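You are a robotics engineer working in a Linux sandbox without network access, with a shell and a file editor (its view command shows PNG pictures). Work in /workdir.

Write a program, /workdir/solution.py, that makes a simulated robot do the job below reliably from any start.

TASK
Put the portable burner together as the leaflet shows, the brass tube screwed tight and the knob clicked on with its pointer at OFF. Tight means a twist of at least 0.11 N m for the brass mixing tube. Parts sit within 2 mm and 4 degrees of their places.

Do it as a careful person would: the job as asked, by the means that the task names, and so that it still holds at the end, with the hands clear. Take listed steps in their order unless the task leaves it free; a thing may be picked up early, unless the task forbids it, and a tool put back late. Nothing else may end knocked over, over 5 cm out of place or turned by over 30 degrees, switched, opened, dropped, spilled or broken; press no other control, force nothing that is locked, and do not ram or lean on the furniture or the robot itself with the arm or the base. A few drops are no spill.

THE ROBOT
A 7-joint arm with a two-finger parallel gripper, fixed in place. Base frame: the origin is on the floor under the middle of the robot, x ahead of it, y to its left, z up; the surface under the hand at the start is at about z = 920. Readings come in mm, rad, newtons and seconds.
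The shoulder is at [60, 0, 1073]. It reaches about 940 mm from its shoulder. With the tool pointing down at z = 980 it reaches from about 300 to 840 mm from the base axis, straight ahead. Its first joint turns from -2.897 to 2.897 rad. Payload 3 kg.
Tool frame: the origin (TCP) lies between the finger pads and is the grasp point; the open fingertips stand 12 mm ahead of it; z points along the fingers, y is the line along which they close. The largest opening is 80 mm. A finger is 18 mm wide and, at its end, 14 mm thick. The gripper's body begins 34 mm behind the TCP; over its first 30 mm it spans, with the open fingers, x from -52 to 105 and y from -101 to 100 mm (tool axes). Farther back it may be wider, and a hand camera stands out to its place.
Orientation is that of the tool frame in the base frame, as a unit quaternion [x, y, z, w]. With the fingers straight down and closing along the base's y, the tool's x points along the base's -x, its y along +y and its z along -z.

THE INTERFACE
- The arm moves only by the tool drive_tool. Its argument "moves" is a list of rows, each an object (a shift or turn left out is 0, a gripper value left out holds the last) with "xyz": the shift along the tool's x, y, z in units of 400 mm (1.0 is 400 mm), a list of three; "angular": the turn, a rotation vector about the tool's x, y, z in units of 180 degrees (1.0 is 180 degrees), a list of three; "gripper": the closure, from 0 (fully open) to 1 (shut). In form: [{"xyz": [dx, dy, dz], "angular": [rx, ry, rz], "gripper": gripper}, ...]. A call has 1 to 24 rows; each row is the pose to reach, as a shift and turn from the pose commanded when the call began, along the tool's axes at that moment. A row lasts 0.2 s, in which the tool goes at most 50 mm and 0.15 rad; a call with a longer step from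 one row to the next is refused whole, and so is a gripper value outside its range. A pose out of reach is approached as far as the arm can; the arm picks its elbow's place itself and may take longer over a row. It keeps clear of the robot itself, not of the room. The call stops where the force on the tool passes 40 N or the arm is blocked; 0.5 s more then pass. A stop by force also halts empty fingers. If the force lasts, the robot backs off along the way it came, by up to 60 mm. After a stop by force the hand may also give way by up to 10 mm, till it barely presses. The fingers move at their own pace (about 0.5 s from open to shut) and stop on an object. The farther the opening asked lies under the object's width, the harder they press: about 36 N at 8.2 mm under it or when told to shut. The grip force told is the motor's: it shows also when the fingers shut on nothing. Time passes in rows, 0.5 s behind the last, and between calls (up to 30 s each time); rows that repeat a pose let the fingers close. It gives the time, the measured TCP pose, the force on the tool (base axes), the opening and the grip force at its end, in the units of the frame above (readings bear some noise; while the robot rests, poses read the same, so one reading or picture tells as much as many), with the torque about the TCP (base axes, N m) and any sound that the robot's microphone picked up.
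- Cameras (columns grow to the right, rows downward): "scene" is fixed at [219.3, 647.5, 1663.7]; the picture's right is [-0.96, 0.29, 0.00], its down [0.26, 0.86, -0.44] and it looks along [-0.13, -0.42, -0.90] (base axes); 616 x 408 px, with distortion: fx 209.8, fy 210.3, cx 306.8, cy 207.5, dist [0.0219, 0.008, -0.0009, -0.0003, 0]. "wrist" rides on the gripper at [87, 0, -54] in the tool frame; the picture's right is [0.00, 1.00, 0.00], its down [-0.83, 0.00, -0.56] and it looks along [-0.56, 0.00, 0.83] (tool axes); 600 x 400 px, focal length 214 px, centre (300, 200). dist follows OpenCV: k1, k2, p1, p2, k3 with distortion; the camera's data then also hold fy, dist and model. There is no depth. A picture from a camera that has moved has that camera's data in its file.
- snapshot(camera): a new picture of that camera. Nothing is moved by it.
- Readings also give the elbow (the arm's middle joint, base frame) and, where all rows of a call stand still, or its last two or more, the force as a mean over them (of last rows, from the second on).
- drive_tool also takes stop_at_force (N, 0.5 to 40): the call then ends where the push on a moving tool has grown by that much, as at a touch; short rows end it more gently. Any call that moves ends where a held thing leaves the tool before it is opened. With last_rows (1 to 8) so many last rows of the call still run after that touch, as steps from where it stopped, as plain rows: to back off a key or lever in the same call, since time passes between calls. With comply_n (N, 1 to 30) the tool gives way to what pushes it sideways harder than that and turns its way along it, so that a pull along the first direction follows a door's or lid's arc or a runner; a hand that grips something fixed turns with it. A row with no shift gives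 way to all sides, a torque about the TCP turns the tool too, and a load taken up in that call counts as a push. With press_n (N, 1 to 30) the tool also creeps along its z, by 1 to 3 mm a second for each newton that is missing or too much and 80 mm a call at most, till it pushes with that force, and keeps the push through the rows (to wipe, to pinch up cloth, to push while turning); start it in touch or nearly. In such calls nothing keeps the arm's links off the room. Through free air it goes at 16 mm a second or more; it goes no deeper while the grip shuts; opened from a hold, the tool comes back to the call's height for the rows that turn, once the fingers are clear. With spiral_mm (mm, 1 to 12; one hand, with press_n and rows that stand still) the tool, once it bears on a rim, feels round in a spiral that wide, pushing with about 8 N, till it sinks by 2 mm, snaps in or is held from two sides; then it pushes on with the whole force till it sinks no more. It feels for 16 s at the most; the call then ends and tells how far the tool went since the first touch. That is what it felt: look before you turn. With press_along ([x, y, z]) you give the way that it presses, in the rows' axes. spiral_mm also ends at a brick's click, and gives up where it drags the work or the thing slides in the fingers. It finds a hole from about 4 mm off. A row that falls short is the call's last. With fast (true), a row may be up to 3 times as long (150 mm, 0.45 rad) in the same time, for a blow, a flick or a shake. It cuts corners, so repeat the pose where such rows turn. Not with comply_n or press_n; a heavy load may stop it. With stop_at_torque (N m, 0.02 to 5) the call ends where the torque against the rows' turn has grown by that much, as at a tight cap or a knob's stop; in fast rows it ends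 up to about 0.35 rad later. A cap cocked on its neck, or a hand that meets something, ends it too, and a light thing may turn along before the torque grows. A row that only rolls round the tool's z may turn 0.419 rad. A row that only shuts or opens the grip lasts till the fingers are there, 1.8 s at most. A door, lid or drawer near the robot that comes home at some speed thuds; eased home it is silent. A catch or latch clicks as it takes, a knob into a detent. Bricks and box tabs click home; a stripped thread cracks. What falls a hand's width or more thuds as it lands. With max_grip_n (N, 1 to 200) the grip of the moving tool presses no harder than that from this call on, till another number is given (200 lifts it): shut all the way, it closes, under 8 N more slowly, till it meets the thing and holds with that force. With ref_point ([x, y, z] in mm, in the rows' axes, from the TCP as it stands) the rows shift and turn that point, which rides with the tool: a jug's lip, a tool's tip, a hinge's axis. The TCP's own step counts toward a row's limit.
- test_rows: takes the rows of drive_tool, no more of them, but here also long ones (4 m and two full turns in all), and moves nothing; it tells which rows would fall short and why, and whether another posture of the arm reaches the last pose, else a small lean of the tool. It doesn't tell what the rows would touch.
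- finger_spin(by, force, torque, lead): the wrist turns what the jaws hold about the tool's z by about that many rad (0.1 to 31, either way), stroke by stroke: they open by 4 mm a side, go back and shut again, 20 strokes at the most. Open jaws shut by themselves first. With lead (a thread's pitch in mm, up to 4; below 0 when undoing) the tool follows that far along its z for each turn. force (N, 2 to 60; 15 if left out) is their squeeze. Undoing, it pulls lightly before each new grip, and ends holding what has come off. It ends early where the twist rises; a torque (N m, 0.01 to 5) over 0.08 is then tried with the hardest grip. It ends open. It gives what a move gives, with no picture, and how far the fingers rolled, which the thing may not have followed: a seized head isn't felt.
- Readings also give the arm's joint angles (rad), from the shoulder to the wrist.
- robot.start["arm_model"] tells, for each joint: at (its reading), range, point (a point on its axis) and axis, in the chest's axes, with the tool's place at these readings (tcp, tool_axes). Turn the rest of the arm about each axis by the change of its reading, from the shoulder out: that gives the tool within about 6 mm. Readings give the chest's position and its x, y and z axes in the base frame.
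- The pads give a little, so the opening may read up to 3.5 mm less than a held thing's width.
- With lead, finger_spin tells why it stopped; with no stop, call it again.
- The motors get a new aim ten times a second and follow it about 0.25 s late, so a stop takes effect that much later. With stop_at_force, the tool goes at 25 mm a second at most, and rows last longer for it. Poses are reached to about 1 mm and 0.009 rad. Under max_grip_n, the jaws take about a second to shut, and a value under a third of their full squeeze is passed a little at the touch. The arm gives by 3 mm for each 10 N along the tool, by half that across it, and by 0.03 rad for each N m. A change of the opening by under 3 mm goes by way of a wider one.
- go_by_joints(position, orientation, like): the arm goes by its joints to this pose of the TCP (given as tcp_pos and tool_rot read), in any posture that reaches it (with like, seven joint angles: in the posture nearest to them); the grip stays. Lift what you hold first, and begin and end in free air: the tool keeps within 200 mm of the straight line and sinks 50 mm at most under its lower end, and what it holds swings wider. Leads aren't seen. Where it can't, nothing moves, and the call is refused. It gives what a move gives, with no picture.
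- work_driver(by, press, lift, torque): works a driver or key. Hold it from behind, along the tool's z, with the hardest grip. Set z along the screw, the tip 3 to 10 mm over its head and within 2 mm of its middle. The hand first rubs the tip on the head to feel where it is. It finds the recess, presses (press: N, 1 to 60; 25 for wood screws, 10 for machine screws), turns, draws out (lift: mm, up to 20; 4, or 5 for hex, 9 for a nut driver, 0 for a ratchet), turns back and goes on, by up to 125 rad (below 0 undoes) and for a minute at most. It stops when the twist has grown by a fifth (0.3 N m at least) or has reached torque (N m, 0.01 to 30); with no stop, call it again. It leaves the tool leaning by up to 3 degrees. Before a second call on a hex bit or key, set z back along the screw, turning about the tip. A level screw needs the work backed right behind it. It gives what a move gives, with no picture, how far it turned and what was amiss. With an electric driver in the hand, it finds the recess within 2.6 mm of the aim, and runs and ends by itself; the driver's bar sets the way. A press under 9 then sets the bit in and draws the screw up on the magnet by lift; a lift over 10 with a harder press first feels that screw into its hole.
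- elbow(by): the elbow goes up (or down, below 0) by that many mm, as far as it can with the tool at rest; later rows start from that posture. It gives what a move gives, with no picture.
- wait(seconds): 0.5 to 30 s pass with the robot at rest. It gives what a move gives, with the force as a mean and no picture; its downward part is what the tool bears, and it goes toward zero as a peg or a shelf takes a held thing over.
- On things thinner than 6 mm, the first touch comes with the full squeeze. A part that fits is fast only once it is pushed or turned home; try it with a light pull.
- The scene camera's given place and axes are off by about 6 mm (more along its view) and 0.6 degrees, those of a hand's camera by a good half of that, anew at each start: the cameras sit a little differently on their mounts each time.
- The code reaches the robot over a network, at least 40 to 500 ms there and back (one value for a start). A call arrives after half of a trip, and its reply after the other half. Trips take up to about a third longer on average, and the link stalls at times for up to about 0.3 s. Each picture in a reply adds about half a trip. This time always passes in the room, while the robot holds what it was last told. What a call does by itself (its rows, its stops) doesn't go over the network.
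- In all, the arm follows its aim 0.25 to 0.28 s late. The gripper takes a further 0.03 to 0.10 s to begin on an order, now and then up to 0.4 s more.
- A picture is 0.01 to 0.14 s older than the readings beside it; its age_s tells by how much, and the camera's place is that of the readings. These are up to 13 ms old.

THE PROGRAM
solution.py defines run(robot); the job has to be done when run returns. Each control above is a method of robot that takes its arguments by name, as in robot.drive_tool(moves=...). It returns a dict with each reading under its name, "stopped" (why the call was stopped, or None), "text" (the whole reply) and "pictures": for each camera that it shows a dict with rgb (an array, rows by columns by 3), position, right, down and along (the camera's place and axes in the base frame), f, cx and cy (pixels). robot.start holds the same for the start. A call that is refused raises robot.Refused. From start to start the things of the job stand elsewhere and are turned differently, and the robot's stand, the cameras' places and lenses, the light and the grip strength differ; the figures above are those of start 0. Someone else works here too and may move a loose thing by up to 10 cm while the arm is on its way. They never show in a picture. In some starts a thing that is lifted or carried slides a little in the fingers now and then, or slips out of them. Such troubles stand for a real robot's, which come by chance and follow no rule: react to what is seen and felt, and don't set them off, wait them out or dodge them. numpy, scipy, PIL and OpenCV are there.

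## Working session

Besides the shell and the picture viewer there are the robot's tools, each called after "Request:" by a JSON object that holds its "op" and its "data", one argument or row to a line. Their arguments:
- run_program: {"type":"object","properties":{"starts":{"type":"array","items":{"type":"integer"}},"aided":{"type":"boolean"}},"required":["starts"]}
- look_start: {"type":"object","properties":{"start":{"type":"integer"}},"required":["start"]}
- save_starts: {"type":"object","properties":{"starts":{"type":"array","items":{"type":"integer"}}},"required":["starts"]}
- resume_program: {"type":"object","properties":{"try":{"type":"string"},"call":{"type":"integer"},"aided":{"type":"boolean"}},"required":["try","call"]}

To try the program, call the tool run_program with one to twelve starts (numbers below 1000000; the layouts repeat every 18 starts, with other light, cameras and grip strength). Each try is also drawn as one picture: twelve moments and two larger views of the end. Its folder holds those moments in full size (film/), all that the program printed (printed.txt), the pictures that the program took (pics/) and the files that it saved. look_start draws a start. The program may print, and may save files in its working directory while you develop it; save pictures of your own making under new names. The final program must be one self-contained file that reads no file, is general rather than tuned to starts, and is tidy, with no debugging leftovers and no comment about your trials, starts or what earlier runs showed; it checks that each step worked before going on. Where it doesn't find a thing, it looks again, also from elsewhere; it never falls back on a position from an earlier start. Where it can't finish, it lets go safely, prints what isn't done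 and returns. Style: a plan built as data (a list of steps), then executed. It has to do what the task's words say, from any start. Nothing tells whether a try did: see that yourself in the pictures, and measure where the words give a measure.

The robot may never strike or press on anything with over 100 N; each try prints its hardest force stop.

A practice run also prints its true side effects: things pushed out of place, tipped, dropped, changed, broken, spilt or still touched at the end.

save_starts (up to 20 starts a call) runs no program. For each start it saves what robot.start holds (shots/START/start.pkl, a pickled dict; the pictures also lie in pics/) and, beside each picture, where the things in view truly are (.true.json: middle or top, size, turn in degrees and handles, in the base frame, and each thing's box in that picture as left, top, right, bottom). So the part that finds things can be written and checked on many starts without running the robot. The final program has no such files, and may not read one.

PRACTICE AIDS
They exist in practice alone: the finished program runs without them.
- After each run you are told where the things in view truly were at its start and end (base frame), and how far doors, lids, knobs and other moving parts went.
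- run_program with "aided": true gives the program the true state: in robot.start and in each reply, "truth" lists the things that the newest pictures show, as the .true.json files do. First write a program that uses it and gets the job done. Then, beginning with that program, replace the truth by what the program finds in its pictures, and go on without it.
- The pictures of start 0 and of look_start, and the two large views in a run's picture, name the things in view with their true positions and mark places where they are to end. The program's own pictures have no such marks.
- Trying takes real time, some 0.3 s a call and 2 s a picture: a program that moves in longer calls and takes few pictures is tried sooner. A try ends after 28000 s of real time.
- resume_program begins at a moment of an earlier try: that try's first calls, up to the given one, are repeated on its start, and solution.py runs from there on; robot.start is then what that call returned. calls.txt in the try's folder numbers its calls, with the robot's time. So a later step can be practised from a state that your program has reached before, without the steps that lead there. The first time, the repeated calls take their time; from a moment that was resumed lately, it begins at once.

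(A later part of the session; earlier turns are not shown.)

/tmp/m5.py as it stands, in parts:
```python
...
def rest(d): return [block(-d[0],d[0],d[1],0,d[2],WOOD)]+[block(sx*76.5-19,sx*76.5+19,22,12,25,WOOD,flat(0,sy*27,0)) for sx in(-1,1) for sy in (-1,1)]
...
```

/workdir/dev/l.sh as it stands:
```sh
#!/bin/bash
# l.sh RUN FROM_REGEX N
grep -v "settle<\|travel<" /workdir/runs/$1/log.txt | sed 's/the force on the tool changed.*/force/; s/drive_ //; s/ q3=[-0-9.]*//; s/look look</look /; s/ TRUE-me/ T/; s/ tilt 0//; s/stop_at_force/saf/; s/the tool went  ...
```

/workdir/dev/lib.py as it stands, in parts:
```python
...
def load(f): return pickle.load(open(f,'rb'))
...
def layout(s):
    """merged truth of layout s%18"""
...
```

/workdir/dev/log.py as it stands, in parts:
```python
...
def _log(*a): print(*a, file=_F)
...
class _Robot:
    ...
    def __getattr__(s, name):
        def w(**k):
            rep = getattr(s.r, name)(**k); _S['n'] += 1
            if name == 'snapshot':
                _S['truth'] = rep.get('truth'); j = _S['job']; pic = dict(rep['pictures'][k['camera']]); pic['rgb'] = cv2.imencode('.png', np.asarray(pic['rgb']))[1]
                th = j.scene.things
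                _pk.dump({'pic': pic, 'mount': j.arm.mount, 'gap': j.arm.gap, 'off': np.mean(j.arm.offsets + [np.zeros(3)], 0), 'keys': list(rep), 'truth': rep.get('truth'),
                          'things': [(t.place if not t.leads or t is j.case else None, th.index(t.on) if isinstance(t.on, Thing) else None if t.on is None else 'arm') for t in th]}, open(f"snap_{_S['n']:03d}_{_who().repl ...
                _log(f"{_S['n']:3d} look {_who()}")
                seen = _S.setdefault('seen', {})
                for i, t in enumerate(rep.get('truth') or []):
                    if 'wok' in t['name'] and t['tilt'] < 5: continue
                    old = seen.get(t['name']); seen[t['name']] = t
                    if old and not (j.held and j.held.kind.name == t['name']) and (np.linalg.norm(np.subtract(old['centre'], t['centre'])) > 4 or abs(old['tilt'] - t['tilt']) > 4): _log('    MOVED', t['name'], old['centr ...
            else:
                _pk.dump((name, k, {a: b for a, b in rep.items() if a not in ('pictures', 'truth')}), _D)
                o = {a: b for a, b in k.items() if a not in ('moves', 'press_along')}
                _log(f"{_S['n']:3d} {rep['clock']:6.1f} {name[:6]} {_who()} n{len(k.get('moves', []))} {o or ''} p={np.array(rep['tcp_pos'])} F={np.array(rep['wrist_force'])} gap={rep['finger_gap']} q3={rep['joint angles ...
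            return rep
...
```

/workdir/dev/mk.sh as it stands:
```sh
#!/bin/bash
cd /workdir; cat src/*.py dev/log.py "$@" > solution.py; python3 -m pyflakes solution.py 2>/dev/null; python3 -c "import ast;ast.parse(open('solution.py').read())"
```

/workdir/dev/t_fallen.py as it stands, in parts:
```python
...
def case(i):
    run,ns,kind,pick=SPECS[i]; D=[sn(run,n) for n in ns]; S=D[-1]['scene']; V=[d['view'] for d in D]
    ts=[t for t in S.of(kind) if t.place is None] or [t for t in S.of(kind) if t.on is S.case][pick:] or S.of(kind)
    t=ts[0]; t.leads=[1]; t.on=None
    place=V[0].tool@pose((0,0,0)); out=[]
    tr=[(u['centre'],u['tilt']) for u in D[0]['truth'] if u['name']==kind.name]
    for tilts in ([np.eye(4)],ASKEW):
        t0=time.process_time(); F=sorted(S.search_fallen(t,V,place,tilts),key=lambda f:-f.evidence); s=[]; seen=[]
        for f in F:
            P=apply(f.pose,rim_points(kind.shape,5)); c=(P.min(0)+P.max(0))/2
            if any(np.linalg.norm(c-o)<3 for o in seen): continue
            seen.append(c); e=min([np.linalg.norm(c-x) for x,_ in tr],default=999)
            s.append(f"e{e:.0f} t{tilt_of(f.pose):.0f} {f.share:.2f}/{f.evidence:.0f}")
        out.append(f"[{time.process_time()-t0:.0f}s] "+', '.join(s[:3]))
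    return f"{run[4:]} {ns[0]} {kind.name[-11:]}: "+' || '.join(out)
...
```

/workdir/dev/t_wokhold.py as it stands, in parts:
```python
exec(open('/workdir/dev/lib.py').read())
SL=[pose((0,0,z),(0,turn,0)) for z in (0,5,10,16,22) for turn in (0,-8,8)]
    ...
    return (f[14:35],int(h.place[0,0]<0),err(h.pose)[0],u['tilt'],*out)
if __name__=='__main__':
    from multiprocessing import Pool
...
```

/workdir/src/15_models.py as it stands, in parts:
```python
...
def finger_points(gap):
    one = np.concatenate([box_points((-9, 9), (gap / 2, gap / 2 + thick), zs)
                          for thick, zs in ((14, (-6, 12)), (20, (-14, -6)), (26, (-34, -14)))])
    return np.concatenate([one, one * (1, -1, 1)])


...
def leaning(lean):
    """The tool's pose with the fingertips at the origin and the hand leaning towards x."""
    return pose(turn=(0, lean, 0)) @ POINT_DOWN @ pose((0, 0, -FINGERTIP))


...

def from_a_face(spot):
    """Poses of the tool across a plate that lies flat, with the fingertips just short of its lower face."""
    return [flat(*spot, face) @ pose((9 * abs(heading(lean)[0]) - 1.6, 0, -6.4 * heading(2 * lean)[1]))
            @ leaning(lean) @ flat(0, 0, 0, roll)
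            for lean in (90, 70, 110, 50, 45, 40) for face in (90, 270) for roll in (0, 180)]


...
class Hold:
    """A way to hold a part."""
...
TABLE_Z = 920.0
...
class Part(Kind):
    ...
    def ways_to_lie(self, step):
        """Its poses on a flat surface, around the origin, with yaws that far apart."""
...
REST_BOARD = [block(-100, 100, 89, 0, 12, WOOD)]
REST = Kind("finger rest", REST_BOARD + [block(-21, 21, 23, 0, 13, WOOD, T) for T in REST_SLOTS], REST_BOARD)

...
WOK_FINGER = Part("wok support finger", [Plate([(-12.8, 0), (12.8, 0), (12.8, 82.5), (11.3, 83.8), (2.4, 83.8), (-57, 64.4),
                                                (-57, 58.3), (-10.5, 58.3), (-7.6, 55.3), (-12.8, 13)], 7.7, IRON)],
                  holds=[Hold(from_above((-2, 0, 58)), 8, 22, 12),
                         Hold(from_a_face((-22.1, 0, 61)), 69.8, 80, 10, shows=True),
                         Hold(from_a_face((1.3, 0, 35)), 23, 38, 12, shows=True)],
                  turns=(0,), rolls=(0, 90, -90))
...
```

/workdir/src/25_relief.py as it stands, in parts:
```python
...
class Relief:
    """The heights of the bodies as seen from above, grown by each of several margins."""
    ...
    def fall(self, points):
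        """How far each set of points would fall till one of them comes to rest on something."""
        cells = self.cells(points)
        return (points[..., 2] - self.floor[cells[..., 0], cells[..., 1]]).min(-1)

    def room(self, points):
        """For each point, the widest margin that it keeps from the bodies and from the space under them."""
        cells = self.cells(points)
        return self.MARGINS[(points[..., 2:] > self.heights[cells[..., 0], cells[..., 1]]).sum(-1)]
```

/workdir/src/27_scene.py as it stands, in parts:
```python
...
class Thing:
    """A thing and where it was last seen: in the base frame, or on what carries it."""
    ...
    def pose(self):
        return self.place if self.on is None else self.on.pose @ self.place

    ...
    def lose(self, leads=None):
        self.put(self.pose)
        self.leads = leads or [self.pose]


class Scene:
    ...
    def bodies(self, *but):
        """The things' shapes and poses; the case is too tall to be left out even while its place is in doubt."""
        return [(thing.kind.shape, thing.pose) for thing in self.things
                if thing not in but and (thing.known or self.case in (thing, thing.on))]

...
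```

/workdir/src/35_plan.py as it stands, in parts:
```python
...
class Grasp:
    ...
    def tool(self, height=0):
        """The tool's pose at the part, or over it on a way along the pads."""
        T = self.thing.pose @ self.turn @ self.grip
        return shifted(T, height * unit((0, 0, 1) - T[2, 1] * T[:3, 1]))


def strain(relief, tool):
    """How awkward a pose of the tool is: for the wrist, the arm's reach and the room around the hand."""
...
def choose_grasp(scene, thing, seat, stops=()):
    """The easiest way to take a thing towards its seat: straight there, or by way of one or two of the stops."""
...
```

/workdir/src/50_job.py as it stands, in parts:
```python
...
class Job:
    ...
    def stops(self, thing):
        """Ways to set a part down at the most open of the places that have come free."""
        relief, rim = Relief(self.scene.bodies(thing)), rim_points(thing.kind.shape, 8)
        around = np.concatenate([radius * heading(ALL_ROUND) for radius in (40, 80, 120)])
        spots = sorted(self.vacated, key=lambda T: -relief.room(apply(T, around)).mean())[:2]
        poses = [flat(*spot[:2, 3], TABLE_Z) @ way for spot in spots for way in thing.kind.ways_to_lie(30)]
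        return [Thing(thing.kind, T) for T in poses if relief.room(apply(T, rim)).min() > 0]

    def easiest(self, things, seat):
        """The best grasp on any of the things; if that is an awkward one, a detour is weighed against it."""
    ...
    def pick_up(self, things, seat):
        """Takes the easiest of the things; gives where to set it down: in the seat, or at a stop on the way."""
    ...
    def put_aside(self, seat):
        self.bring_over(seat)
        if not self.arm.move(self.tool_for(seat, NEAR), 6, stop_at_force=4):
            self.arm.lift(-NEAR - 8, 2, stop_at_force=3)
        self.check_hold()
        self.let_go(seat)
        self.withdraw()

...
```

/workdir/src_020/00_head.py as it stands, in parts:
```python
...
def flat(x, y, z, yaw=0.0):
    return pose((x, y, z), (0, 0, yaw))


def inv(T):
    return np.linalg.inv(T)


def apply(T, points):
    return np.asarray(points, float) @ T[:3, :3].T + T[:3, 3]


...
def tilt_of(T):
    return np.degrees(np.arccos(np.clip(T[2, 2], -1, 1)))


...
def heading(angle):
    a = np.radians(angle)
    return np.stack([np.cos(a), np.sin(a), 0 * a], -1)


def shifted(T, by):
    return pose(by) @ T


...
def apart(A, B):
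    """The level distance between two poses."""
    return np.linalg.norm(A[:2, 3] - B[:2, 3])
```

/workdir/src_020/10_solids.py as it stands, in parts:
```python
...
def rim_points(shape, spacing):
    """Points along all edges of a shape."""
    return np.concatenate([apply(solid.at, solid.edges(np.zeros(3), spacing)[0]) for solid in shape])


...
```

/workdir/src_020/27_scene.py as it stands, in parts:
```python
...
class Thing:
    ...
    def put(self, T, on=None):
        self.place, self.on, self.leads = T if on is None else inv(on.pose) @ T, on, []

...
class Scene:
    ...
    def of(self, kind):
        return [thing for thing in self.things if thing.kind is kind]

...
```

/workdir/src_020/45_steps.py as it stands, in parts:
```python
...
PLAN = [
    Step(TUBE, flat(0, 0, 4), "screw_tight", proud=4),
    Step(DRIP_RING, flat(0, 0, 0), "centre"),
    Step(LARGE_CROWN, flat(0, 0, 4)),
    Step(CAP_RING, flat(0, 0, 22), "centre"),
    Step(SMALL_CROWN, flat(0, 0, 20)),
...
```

```bash
cd /workdir; export OMP_NUM_THREADS=1 OPENBLAS_NUM_THREADS=1
cat > dev/t_plan.py <<'E'
exec(open('/workdir/dev/lib.py').read())
def scene(s):
    S=Scene(); L=layout(s)
    for t,(n,p) in zip(S.things,load(f'/workdir/dev/scene{s}.pkl')): t.place=p
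    S.rest.place=L['finger rest']
    return S
def job(s):
    S=scene(s); out=[]; done=[]; t0=time.process_time(); J=Job.__new__(Job); J.scene=S; J.case=S.case; J.vacated=[]; rng=np.random.default_rng(s)
    def chain(ts,seat):
        o=''
        for k in range(4):
            try: g=J.easiest(ts,seat)
            except Setback: return o+'NONE',ts[0]
            t=g.thing; o+=f"{g.cost:.0f}/{180-tilt_of(g.tool()):.0f}"+'.*+'[t.kind.holds.index(g.hold)].strip('.')
            if t.pose[2,3]<TABLE_Z+1: J.vacated.append(t.pose)
            t.put(g.seat.pose,g.seat.on); ts=[t]
            if g.seat.on: return o,t
            o+='>' if tilt_of(t.pose)>45 or t.kind is not WOK_FINGER else '^'
        return o+'LOOP',t
    for st in PLAN:
        kind=st.part; seat=Thing(kind,st.seat,S.case); ts=[t for t in S.of(kind) if t not in done]
        if kind is WOK_FINGER and FALL:
            ts=[J.easiest(ts,seat).thing]; R=Relief(S.bodies(ts[0])); W=kind.ways_to_lie(15)[24:]
            while True:
                a=rng.random(); at=a*S.rest.pose[:2,3]+(1-a)*seat.pose[:2,3]+rng.normal(0,50,2); T=flat(*at,0)@W[rng.integers(48)]; rim=rim_points(kind.shape,5)
                T=shifted(T,(0,0,-R.fall(apply(T,rim))))
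                if min(abs(T[2,3]-3.85-np.array([920,978])))<1.5 and R.room(apply(T,rim)+(0,0,3*(T[2,3]>960))).min()>0: break
            ts[0].put(T); out.append('c' if T[2,3]>960 else 't')
        o,t=chain(ts,seat); out.append(o); done.append(t); t.put(seat.pose,S.case)
    return f"{s%18:2d} "+' '.join(out)+f" {time.process_time()-t0:.0f}s"
FALL='f' in sys.argv
if __name__=='__main__':
  from multiprocessing import Pool
  with Pool(2) as p:
    for r in p.imap(job,[int(a) for a in sys.argv[1:] if a!='f'] or range(18,36)): print(r,flush=True)
E
timeout 570 python3 dev/t_plan.py f 21 22 35 18 19 20
```

```text
 3 22/0 15/0 14/0 9/0 8/0 9/5 t 53/0*>32/45* t NONE t NONE t NONE 18/25 100s
 4 22/0 15/0 14/0 13/15 13/5 15/5 c 53/40+ c 82/0*>47/45*^9/0 t 65/20+>36/45* c 106/0*>47/45*^8/0 27/0>10/5 168s
17 23/10 15/0 14/0 9/0 8/0 11/10 t NONE c 59/40*^9/0 c 78/0*>47/45*^8/0 c 52/45* 27/0>10/5 141s
 0 22/0 15/0 14/0 9/0 8/0 8/0 t 65/0*>32/45* c 66/0+>36/45* c 53/0+>36/45* c 49/50* 10/5 103s
 1 23/10 15/0 14/0 9/0 15/0 8/0 c 64/0+>31/45* c 30/40* c 40/45* c 60/20+>37/45* 10/5 95s
 2 24/10 15/0 14/0 9/0 8/0 8/0 t 50/0*>31/45* c 35/50* c 44/40* c 48/50* 12/5 84s
```

```bash
cd /workdir; export OMP_NUM_THREADS=1 OPENBLAS_NUM_THREADS=1
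cat > dev/t_lying.py <<'E'
exec(open('/workdir/dev/t_plan.py').read().split('def job')[0])
ARM=Hold([flat(0,0,0)@pose((-32,0,65.5),(0,-90-9,0))@g for g in from_a_face((0,0,0))[:12]],15,30,12,True)
def job(s):
    S=scene(s); rng=np.random.default_rng(s); out=[]
    for st in PLAN[:6]: S.of(st.part)[0].put(S.case.pose@st.seat,S.case)
    kind=WOK_FINGER; t=S.of(kind)[0]; R=Relief(S.bodies(t)); W=kind.ways_to_lie(15)[24:]; rim=rim_points(kind.shape,5)
    for k in range(25):
        while True:
            a=rng.random(); at=a*S.rest.pose[:2,3]+(1-a)*S.case.pose[:2,3]+rng.normal(0,60,2); T=flat(*at,0)@W[rng.integers(48)]
            T=shifted(T,(0,0,-R.fall(apply(T,rim))))
            if min(abs(T[2,3]-3.85-np.array([920,978])))<1.5 and R.room(apply(T,rim)+(0,0,3*(T[2,3]>960))).min()>0: break
        r=[]
        for h in kind.holds[1:]+[ARM]:
            f=finger_points(h.opening); c=[]
            for g in h.grips:
                P=apply(T@g,f); c.append(strain(R,T@g) if R.room(P).min()>0 and P[:,2].min()>921 else np.inf)
            r.append(min(c))
        out.append((s,*apply(inv(S.case.pose),apply(T,(-22,0,42))),*r))
    return out
from multiprocessing import Pool
with Pool(2) as p: A=np.array(sum(p.map(job,range(18,36)),[]))
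F=np.isfinite(A[:,4:]); print(len(A),F.mean(0),F[:,:2].any(1).mean(),F.any(1).mean()); print('on case',(A[:,3]>-20).mean(),F[A[:,3]>-20,:2].any(1).mean(),F[A[:,3]>-20].any(1).mean())
print(A[~F.any(1)][:,:4].round().astype(int).tolist())
E
timeout 570 python3 dev/t_lying.py
```

```text
450 [0.63 0.7  0.69] 0.7688888888888888 0.8911111111111111
on case 0.64 0.9375 0.9895833333333334
[[18, 178, 158, -54], [19, 212, -12, -54], [19, 174, -34, -54], [19, 103, 75, 4], [20, 275, 143, -54], [20, 150, 20, -54], [20, 361, 146, -54], [20, 193, 131, -54], [21, 168, 17, -54], [22, 237, 154, -54], [22, 78, -86, 4], [22, 134, 175, -54], [23, 135, 166, -54], [23, 169, -34, -54], [23, 174, 44, -54], [23, 53, 153, -54], [23, 41, 159, -54], [23, 104, 162, -54], [24, 169, -61, -54], [24, 429, 14, -54], [25, 84, 144, -54], [25, 246, 97, -54], [26, 192, 85, -54], [26, 269, -62, -54], [26, 362, 141, -54], [27, 149, -26, -54], [27, 334, 154, -54], [28, 324, 101, -54], [29, 155, 187, -54], [30, 122, 208, -54], [31, 85, 91, 4], [31, -188, -4, -54], [32, 167, 7, -54], [32, 254, 196, -54], [32, 258, 208, -54], [32, 403, 69, -54], [32, 190, 186, -54], [32, 172, 163, -54], [33, -13, 168, -54], [33, 124, 132, -54], [33, 174, -9, -54], [33, 258, 213, -54], [33, 44, 157, -54], [33, 148, 143, -54], [33, 144, 116, -54], [34, 180, 12, -54], [34, 77, 170, -54], [35, 144, 106, -54], [35, 167, 93, -54]]
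```

```bash
cd /workdir; python3 - <<'E'
def sub(f,a,b):
    s=open(f).read(); assert s.count(a)==1,(f,a,s.count(a)); open(f,'w').write(s.replace(a,b))
f='src/15_models.py'
sub(f,'''def from_a_face(spot):
    """Poses of the tool across a plate that lies flat, with the fingertips just short of its lower face."""
    return [flat(*spot, face) @ pose((9 * abs(heading(lean)[0]) - 1.6, 0, -6.4 * heading(2 * lean)[1]))
            @ leaning(lean) @ flat(0, 0, 0, roll)
''','''def from_a_face(spot, turn=0):
    """Poses of the tool across a plate that lies flat, with the fingertips just short of its lower face."""
    return [pose(spot, (0, turn, 0)) @ flat(0, 0, 0, face)
            @ pose((9 * abs(heading(lean)[0]) - 1.6, 0, -6.4 * heading(2 * lean)[1])) @ leaning(lean) @ flat(0, 0, 0, roll)
''')
sub(f,'''                         Hold(from_a_face((1.3, 0, 35)), 23, 38, 12, shows=True)],''','''                         Hold(from_a_face((1.3, 0, 35)), 23, 38, 12, shows=True),
                         Hold(from_a_face((-32, 0, 65.5), -99), 17, 32, 12, shows=True)],''')
E
sed -n '/SETBACK (.stopped in row 12/,+14p' runs/020_start50/log.txt | cut -c1-150; sed -n 228,244p runs/020_start50/calls.txt; ls dev/*resume* dev/x* 2>/dev/null; grep -n "FALLEN" runs/020_start8/log.txt | head -3; grep -n -B3 -A3 "left the tool'" runs/020_start8/log.txt | cut -c1-150 | tail -8
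```

```text
SETBACK ('stopped in row 12: the held thing left the tool',)
===== wok support finger
242  664.2 drive_ travel<look_at n7  p=[ 478.2  133.3 1150.1] F=[ 0.4 -0.1  1. ] gap=0.0 q3=0.2 
243 look look_at<find
244  668.2 drive_ travel<look_at n6  p=[ 443.8  237.2 1150.6] F=[-1.2  0.4 -0.4] gap=0.0 q3=0.3 
245 look look_at<find
246  672.2 drive_ travel<look_at n6  p=[ 405.   354.5 1149. ] F=[ 0.  -0.3  0.3] gap=0.0 q3=0.4 
247 look look_at<find
248  676.9 drive_ travel<look_at n9  p=[ 480.1  129.3 1151.9] F=[ 0.7  1.4 -0.5] gap=0.0 q3=0.0 
249 look look_at<find
250  681.0 drive_ travel<look_at n6  p=[ 445.4  237.2 1150. ] F=[-0.3 -0.4 -0.6] gap=0.0 q3=0.1 
251 look look_at<find
252  684.8 drive_ travel<look_at n6  p=[ 404.7  353.7 1150.8] F=[-0.5  0.   0.7] gap=0.0 q3=0.3 
253 look look_at<find
254  692.1 drive_ travel<look_at n24  p=[ 478.8  130.1 1149.6] F=[0.1 0.5 0.6] gap=0.0 q3=0.3 
228 633.1 s snapshot
229 635.2 s drive_tool
230 636.5 s drive_tool
231 638.7 s drive_tool
232 643.7 s drive_tool
233 644.0 s snapshot
234 646.2 s drive_tool
235 646.5 s snapshot
236 648.7 s drive_tool
237 651.0 s drive_tool
238 652.2 s drive_tool
239 654.3 s drive_tool
240 657.3 s drive_tool
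241 660.4 s drive_tool
242 664.2 s drive_tool
243 664.5 s snapshot
244 668.2 s drive_tool
221:    FALLEN cap ring [649.5 274.  918.7] r[38.4 44.7 71.3] share 0.53/238 ev 14 TRUE-me [ -58.5 -215.    87.3] yaw -44 tilt 0 cpu 304
222:    FALLEN cap ring [646.7 300.4 921.2] r[38.8 47.3 71.6] share 0.66/236 ev 74 TRUE-me [ -55.7 -241.4   84.8] yaw -46 tilt 0 cpu 384
223:    FALLEN cap ring [ 593.9   57.2 1034.7] r[  -6.3    4.6 -138.4] share 0.32/22 ev -8 TRUE-me [ -2.9   1.8 -28.7] yaw 176 tilt 0 cpu 458
--
188-121  435.1 drive_ draw_up<pick_up n6 {'stop_at_force': 12} p=[503.3 572.  960.2] F=[-0.1 -0.4 -3.4] gap=21.2 q3=0.4 
189-122  438.5 drive_ travel<bring_over n5  p=[ 503.4  569.8 1041.4] F=[ 0.  -0.1 -2. ] gap=21.2 q3=0.5 
190-123  443.1 drive_ travel<bring_over n17  p=[ 617.3   28.3 1053.4] F=[-0.2  0.2  0.1] gap=0.0 q3=0.1 stopped in row 17: the held thing left the too
191:SETBACK ('stopped in row 17: the held thing left the tool',)
192-===== cap ring
193-124  446.8 drive_ travel<look_at n7  p=[ 539.5  116.3 1149.7] F=[ 0.8  0.4 -0.5] gap=0.0 q3=0.2 
194-125 look look_at<find
```

```bash
cd /workdir; export OMP_NUM_THREADS=1 OPENBLAS_NUM_THREADS=1
cat > dev/mkresume.py <<'E'
"""mkresume.py RUN SNAP [x y]: restores the job's state of that snapshot in place of the survey"""
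import sys,glob,pickle,numpy as np
run,n=sys.argv[1],int(sys.argv[2]); fs=sorted(glob.glob(f'/workdir/runs/{run}/snap_*'))
d=pickle.load(open(glob.glob(f'/workdir/runs/{run}/snap_{n:03d}_*')[0],'rb')); d0=pickle.load(open([f for f in fs if 'approach' in f][0],'rb'))
L=lambda a: None if a is None else np.asarray(a).tolist()
st={'things':[(L(p),on) for p,on in d['things']],'first':[L(p) for p,on in d0['things']],'mount':L(d['mount']),'off':L(d['off']),'lead':[float(a) for a in sys.argv[3:5]]}
open('/workdir/dev/x_resume.py','w').write(f'''
_ST = {st!r}
def _restore(s):
    th = s.scene.things; s.arm.mount = np.array(_ST['mount']); s.arm.offsets = [np.array(_ST['off'])] * 10
    for t, (p, on) in zip(th, _ST['things']):
        if p is None: t.place, t.on, t.leads = flat(*_ST['lead'], 950), None, [flat(*_ST['lead'], 950)]
        else: t.place, t.on = np.array(p), None if on is None else th[on]
    for t, p in zip(th, _ST['first']):
        if t.on is s.case:
            s.done[min((e for e in PLAN if e.part is t.kind), key=lambda e: apart(e.seat, t.place))] = t
        if (t.on is s.case or t.leads) and t.kind is not WOK_FINGER: s.vacated.append(np.array(p))
Job.survey = _restore
''')
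E
python3 dev/mkresume.py 020_start50 243 470 200 && dev/mk.sh dev/x_resume.py
```

```text
(no output)
```

Request:
{"op": "resume_program", "data": {
  "try": "020_start50",
  "call": 242,
  "aided": true
}}

```text
start 50: the program ran to its end; ended at 992 s after 101 calls; force stops 1, the hardest at 40 N; side effects: none; picture: runs/021_start50/film.png
truly, at the start (base frame, mm): portable burner case middle [451.0, 0.0, 957.0], turned -90.0 degrees; drip ring middle [365.0, 244.0, 928.0], turned -9.0 degrees; large burner crown middle [386.0, 429.0, 932.0], turned -105.0 degrees; cap ring middle [432.0, 593.0, 927.0], turned 5.0 degrees; small burner crown middle [337.0, -256.0, 934.0], turned 168.0 degrees; small burner cap middle [442.0, -173.0, 927.0], turned 110.0 degrees; wok support finger middle [538.0, -244.0, 974.0], turned 116.0 degrees; wok support finger middle [586.0, -220.0, 974.0], turned 116.0 degrees; wok support finger middle [587.0, -343.0, 974.0], turned -64.0 degrees; wok support finger middle [636.0, -319.0, 974.0], turned -64.0 degrees; brass mixing tube middle [366.0, -162.0, 934.0], turned -13.0 degrees; gas knob middle [407.0, -330.0, 931.0], turned -84.0 degrees; left pan support middle [783.0, 300.0, 951.0], turned -90.0 degrees
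truly, at the end (base frame, mm): portable burner case middle [451.0, 0.0, 957.0], turned -90.0 degrees; drip ring middle [470.0, 0.0, 986.0], turned -36.0 degrees; large burner crown middle [384.0, 429.0, 932.0], turned -103.0 degrees; cap ring middle [425.0, 591.0, 927.0], turned 4.0 degrees; small burner crown middle [454.0, -14.0, 1004.0], turned -169.0 degrees; small burner cap middle [452.0, -244.0, 927.0], turned 114.0 degrees; wok support finger middle [413.0, -56.0, 1020.0], turned -134.0 degrees; wok support finger middle [421.0, 55.0, 1022.0], turned 134.0 degrees; wok support finger middle [599.0, -339.0, 974.0], turned -63.0 degrees; wok support finger middle [526.0, 56.0, 1020.0], turned 45.0 degrees; brass mixing tube middle [470.0, 0.0, 996.0], turned -38.0 degrees; gas knob middle [352.0, 0.0, 991.0], turned -92.0 degrees; finger rest middle [592.0, -280.0, 932.0], turned -63.0 degrees
Trying again: a part doesn't sit right.
Trying again: there is no room for the hand.
Trying again: there is no room for the hand.
Trying again: there is no room for the hand.
Trying again: there is no room for the hand.
Trying again: there is no room for the hand.
Trying again: there is no room for the hand.
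Trying again: there is no room for the hand.
Stopped: too many attempts have failed. Not fitted: small burner cap, wok support finger, wok support finger.
```

View /workdir/runs/021_start50/film.png

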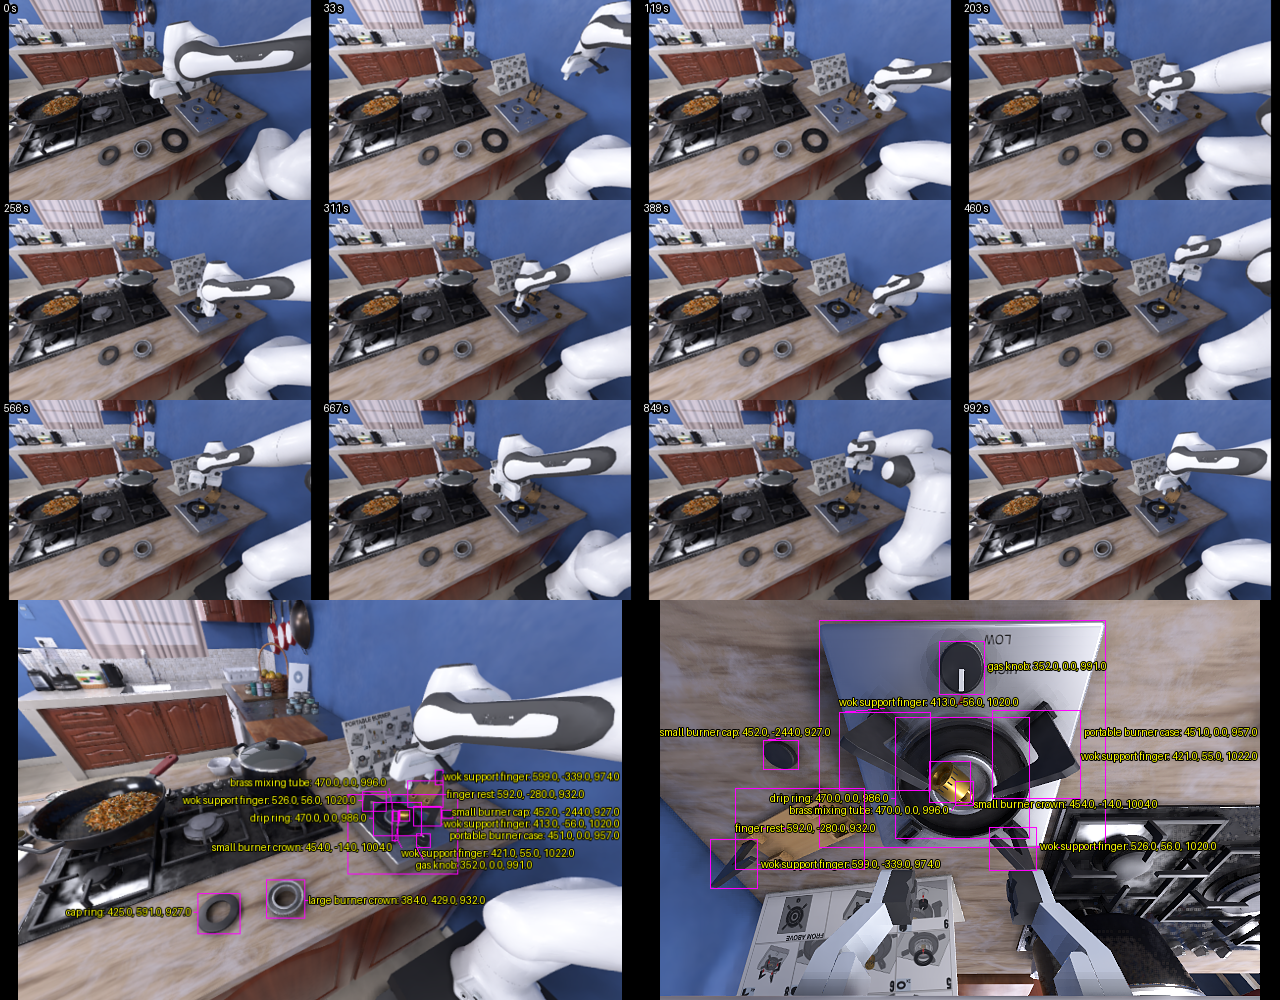

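```bash
cd /workdir; dev/l.sh 021_start50 "=====" 60 175
```

```text
===== wok support finger
 2 look look_at<find
 MOVED wok support finger [421.0, 55.0, 1022.0] -> [594.0, -340.0, 974.0] yaw 134.0 -65.0 tilt 10
 MOVED wok support finger [594.0, -340.0, 974.0] -> [643.0, -316.0, 974.0] yaw -65.0 -65.0 tilt 10
 4 look look_at<find
 MOVED wok support finger [643.0, -316.0, 974.0] -> [421.0, 55.0, 1022.0] yaw -65.0 134.0 tilt 13
 MOVED wok support finger [421.0, 55.0, 1022.0] -> [594.0, -340.0, 974.0] yaw 134.0 -65.0 tilt 10
 MOVED wok support finger [594.0, -340.0, 974.0] -> [643.0, -316.0, 974.0] yaw -65.0 -65.0 tilt 10
 6 look look_at<find
 MOVED wok support finger [643.0, -316.0, 974.0] -> [421.0, 55.0, 1022.0] yaw -65.0 134.0 tilt 13
 MOVED wok support finger [421.0, 55.0, 1022.0] -> [594.0, -340.0, 974.0] yaw 134.0 -65.0 tilt 10
 MOVED wok support finger [594.0, -340.0, 974.0] -> [643.0, -316.0, 974.0] yaw -65.0 -65.0 tilt 10
 FALLEN wok support finger False tilts 1 cpu 60
 FALLEN wok support finger False tilts 16 cpu 368
 8 look look_at<find
 MOVED wok support finger [643.0, -316.0, 974.0] -> [421.0, 55.0, 1022.0] yaw -65.0 134.0 tilt 13
 MOVED wok support finger [421.0, 55.0, 1022.0] -> [594.0, -340.0, 974.0] yaw 134.0 -65.0 tilt 10
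 MOVED wok support finger [594.0, -340.0, 974.0] -> [643.0, -316.0, 974.0] yaw -65.0 -65.0 tilt 10
 10 look look_at<find
 MOVED wok support finger [643.0, -316.0, 974.0] -> [421.0, 55.0, 1022.0] yaw -65.0 134.0 tilt 13
 MOVED wok support finger [421.0, 55.0, 1022.0] -> [594.0, -340.0, 974.0] yaw 134.0 -65.0 tilt 10
 MOVED wok support finger [594.0, -340.0, 974.0] -> [643.0, -316.0, 974.0] yaw -65.0 -65.0 tilt 10
 12 look look_at<find
 MOVED wok support finger [643.0, -316.0, 974.0] -> [421.0, 55.0, 1022.0] yaw -65.0 134.0 tilt 13
 MOVED wok support finger [421.0, 55.0, 1022.0] -> [594.0, -340.0, 974.0] yaw 134.0 -65.0 tilt 10
 MOVED wok support finger [594.0, -340.0, 974.0] -> [643.0, -316.0, 974.0] yaw -65.0 -65.0 tilt 10
 14 look look_at<find
 MOVED wok support finger [643.0, -316.0, 974.0] -> [421.0, 55.0, 1022.0] yaw -65.0 134.0 tilt 13
 MOVED wok support finger [421.0, 55.0, 1022.0] -> [594.0, -340.0, 974.0] yaw 134.0 -65.0 tilt 10
 MOVED wok support finger [594.0, -340.0, 974.0] -> [643.0, -316.0, 974.0] yaw -65.0 -65.0 tilt 10
 16 look look_at<find
 MOVED wok support finger [643.0, -316.0, 974.0] -> [421.0, 55.0, 1022.0] yaw -65.0 134.0 tilt 13
 MOVED wok support finger [421.0, 55.0, 1022.0] -> [594.0, -340.0, 974.0] yaw 134.0 -65.0 tilt 10
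 MOVED wok support finger [594.0, -340.0, 974.0] -> [643.0, -316.0, 974.0] yaw -65.0 -65.0 tilt 10
 18 look look_at<find
 MOVED wok support finger [643.0, -316.0, 974.0] -> [421.0, 55.0, 1022.0] yaw -65.0 134.0 tilt 13
 MOVED wok support finger [421.0, 55.0, 1022.0] -> [594.0, -340.0, 974.0] yaw 134.0 -65.0 tilt 10
 MOVED wok support finger [594.0, -340.0, 974.0] -> [643.0, -316.0, 974.0] yaw -65.0 -65.0 tilt 10
 20 look look_at<find
 MOVED wok support finger [643.0, -316.0, 974.0] -> [421.0, 55.0, 1022.0] yaw -65.0 134.0 tilt 13
 MOVED wok support finger [421.0, 55.0, 1022.0] -> [594.0, -340.0, 974.0] yaw 134.0 -65.0 tilt 10
 MOVED wok support finger [594.0, -340.0, 974.0] -> [643.0, -316.0, 974.0] yaw -65.0 -65.0 tilt 10
 22 look look_at<find
 MOVED wok support finger [643.0, -316.0, 974.0] -> [421.0, 55.0, 1022.0] yaw -65.0 134.0 tilt 13
 MOVED wok support finger [421.0, 55.0, 1022.0] -> [594.0, -340.0, 974.0] yaw 134.0 -65.0 tilt 10
 MOVED wok support finger [594.0, -340.0, 974.0] -> [643.0, -316.0, 974.0] yaw -65.0 -65.0 tilt 10
 24 look look_at<find
 MOVED wok support finger [643.0, -316.0, 974.0] -> [421.0, 55.0, 1022.0] yaw -65.0 134.0 tilt 13
 MOVED wok support finger [421.0, 55.0, 1022.0] -> [594.0, -340.0, 974.0] yaw 134.0 -65.0 tilt 10
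 MOVED wok support finger [594.0, -340.0, 974.0] -> [643.0, -316.0, 974.0] yaw -65.0 -65.0 tilt 10
 26 look look_at<find
 MOVED wok support finger [643.0, -316.0, 974.0] -> [421.0, 55.0, 1022.0] yaw -65.0 134.0 tilt 13
 MOVED wok support finger [421.0, 55.0, 1022.0] -> [594.0, -340.0, 974.0] yaw 134.0 -65.0 tilt 10
 MOVED wok support finger [594.0, -340.0, 974.0] -> [643.0, -316.0, 974.0] yaw -65.0 -65.0 tilt 10
 28 look look_at<find
 MOVED wok support finger [643.0, -316.0, 974.0] -> [421.0, 55.0, 1022.0] yaw -65.0 134.0 tilt 13
 MOVED wok support finger [421.0, 55.0, 1022.0] -> [594.0, -340.0, 974.0] yaw 134.0 -65.0 tilt 10
 MOVED wok support finger [594.0, -340.0, 974.0] -> [643.0, -316.0, 974.0] yaw -65.0 -65.0 tilt 10
 30 look look_at<find
 MOVED wok support finger [643.0, -316.0, 974.0] -> [421.0, 55.0, 1022.0] yaw -65.0 134.0 tilt 13
```

```bash
cd /workdir; sed -i "s/if 'wok' in t\['name'\] and t\['tilt'\] < 5: continue/if 'wok' in t['name'] and t['tilt'] < 20: continue/" dev/log.py
cat > dev/x_lay.py <<'E'

_fp2 = Job.fit_part
_laid = []
def _carry(s, things, target):
    for _ in range(3):
        seat = s.pick_up(things, target); things = [s.held]; s.put_aside(seat)
        if np.allclose(seat.pose, target.pose, atol=0.01): break
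    return things[0]
def _fit_part2(s, step):
    if step.part is WOK_FINGER and step not in _laid and len(_laid) < 3:
        _laid.append(step); _log('===== LAY', len(_laid))
        rng = np.random.default_rng(int(abs(s.case.pose[1, 3]) * 10) + len(_laid))
        things = [t for t in s.scene.of(WOK_FINGER) if t.on is s.scene.rest]
        lying = [t for t in s.stops(things[0]) if tilt_of(t.pose) > 45]
        targets = lying
        if len(_laid) == 1:
            targets = [Thing(WOK_FINGER, s.case.pose @ flat(x, -118, 0) @ w) for x in (-72, 72) for w in WOK_FINGER.ways_to_lie(30)[12:]]
            R = Relief(s.scene.bodies()); targets = [t for t in targets if R.room(apply(t.pose, rim_points(WOK_FINGER.shape, 5)) + (0, 0, 3)).min() > 0] or lying
        for k in rng.permutation(len(targets)):
            try: s.easiest(things, targets[k])
            except Setback: continue
            thing = _carry(s, things, targets[k]); break
        if len(_laid) == 3:
            holds = WOK_FINGER.holds; WOK_FINGER.holds = holds[3:]; _log('===== ARM HOLD')
            try:
                for k in rng.permutation(len(lying)):
                    if choose_grasp(s.scene, thing, lying[k]).cost < 24: _carry(s, [thing], lying[k]); break
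            finally: WOK_FINGER.holds = holds
        thing.lose([flat(*(thing.pose[:3, 3] + rng.normal(0, 30, 3)))])
    return _fp2(s, step)
Job.fit_part = _fit_part2
E
dev/mk.sh dev/x_lay.py
```

```text
(no output)
```

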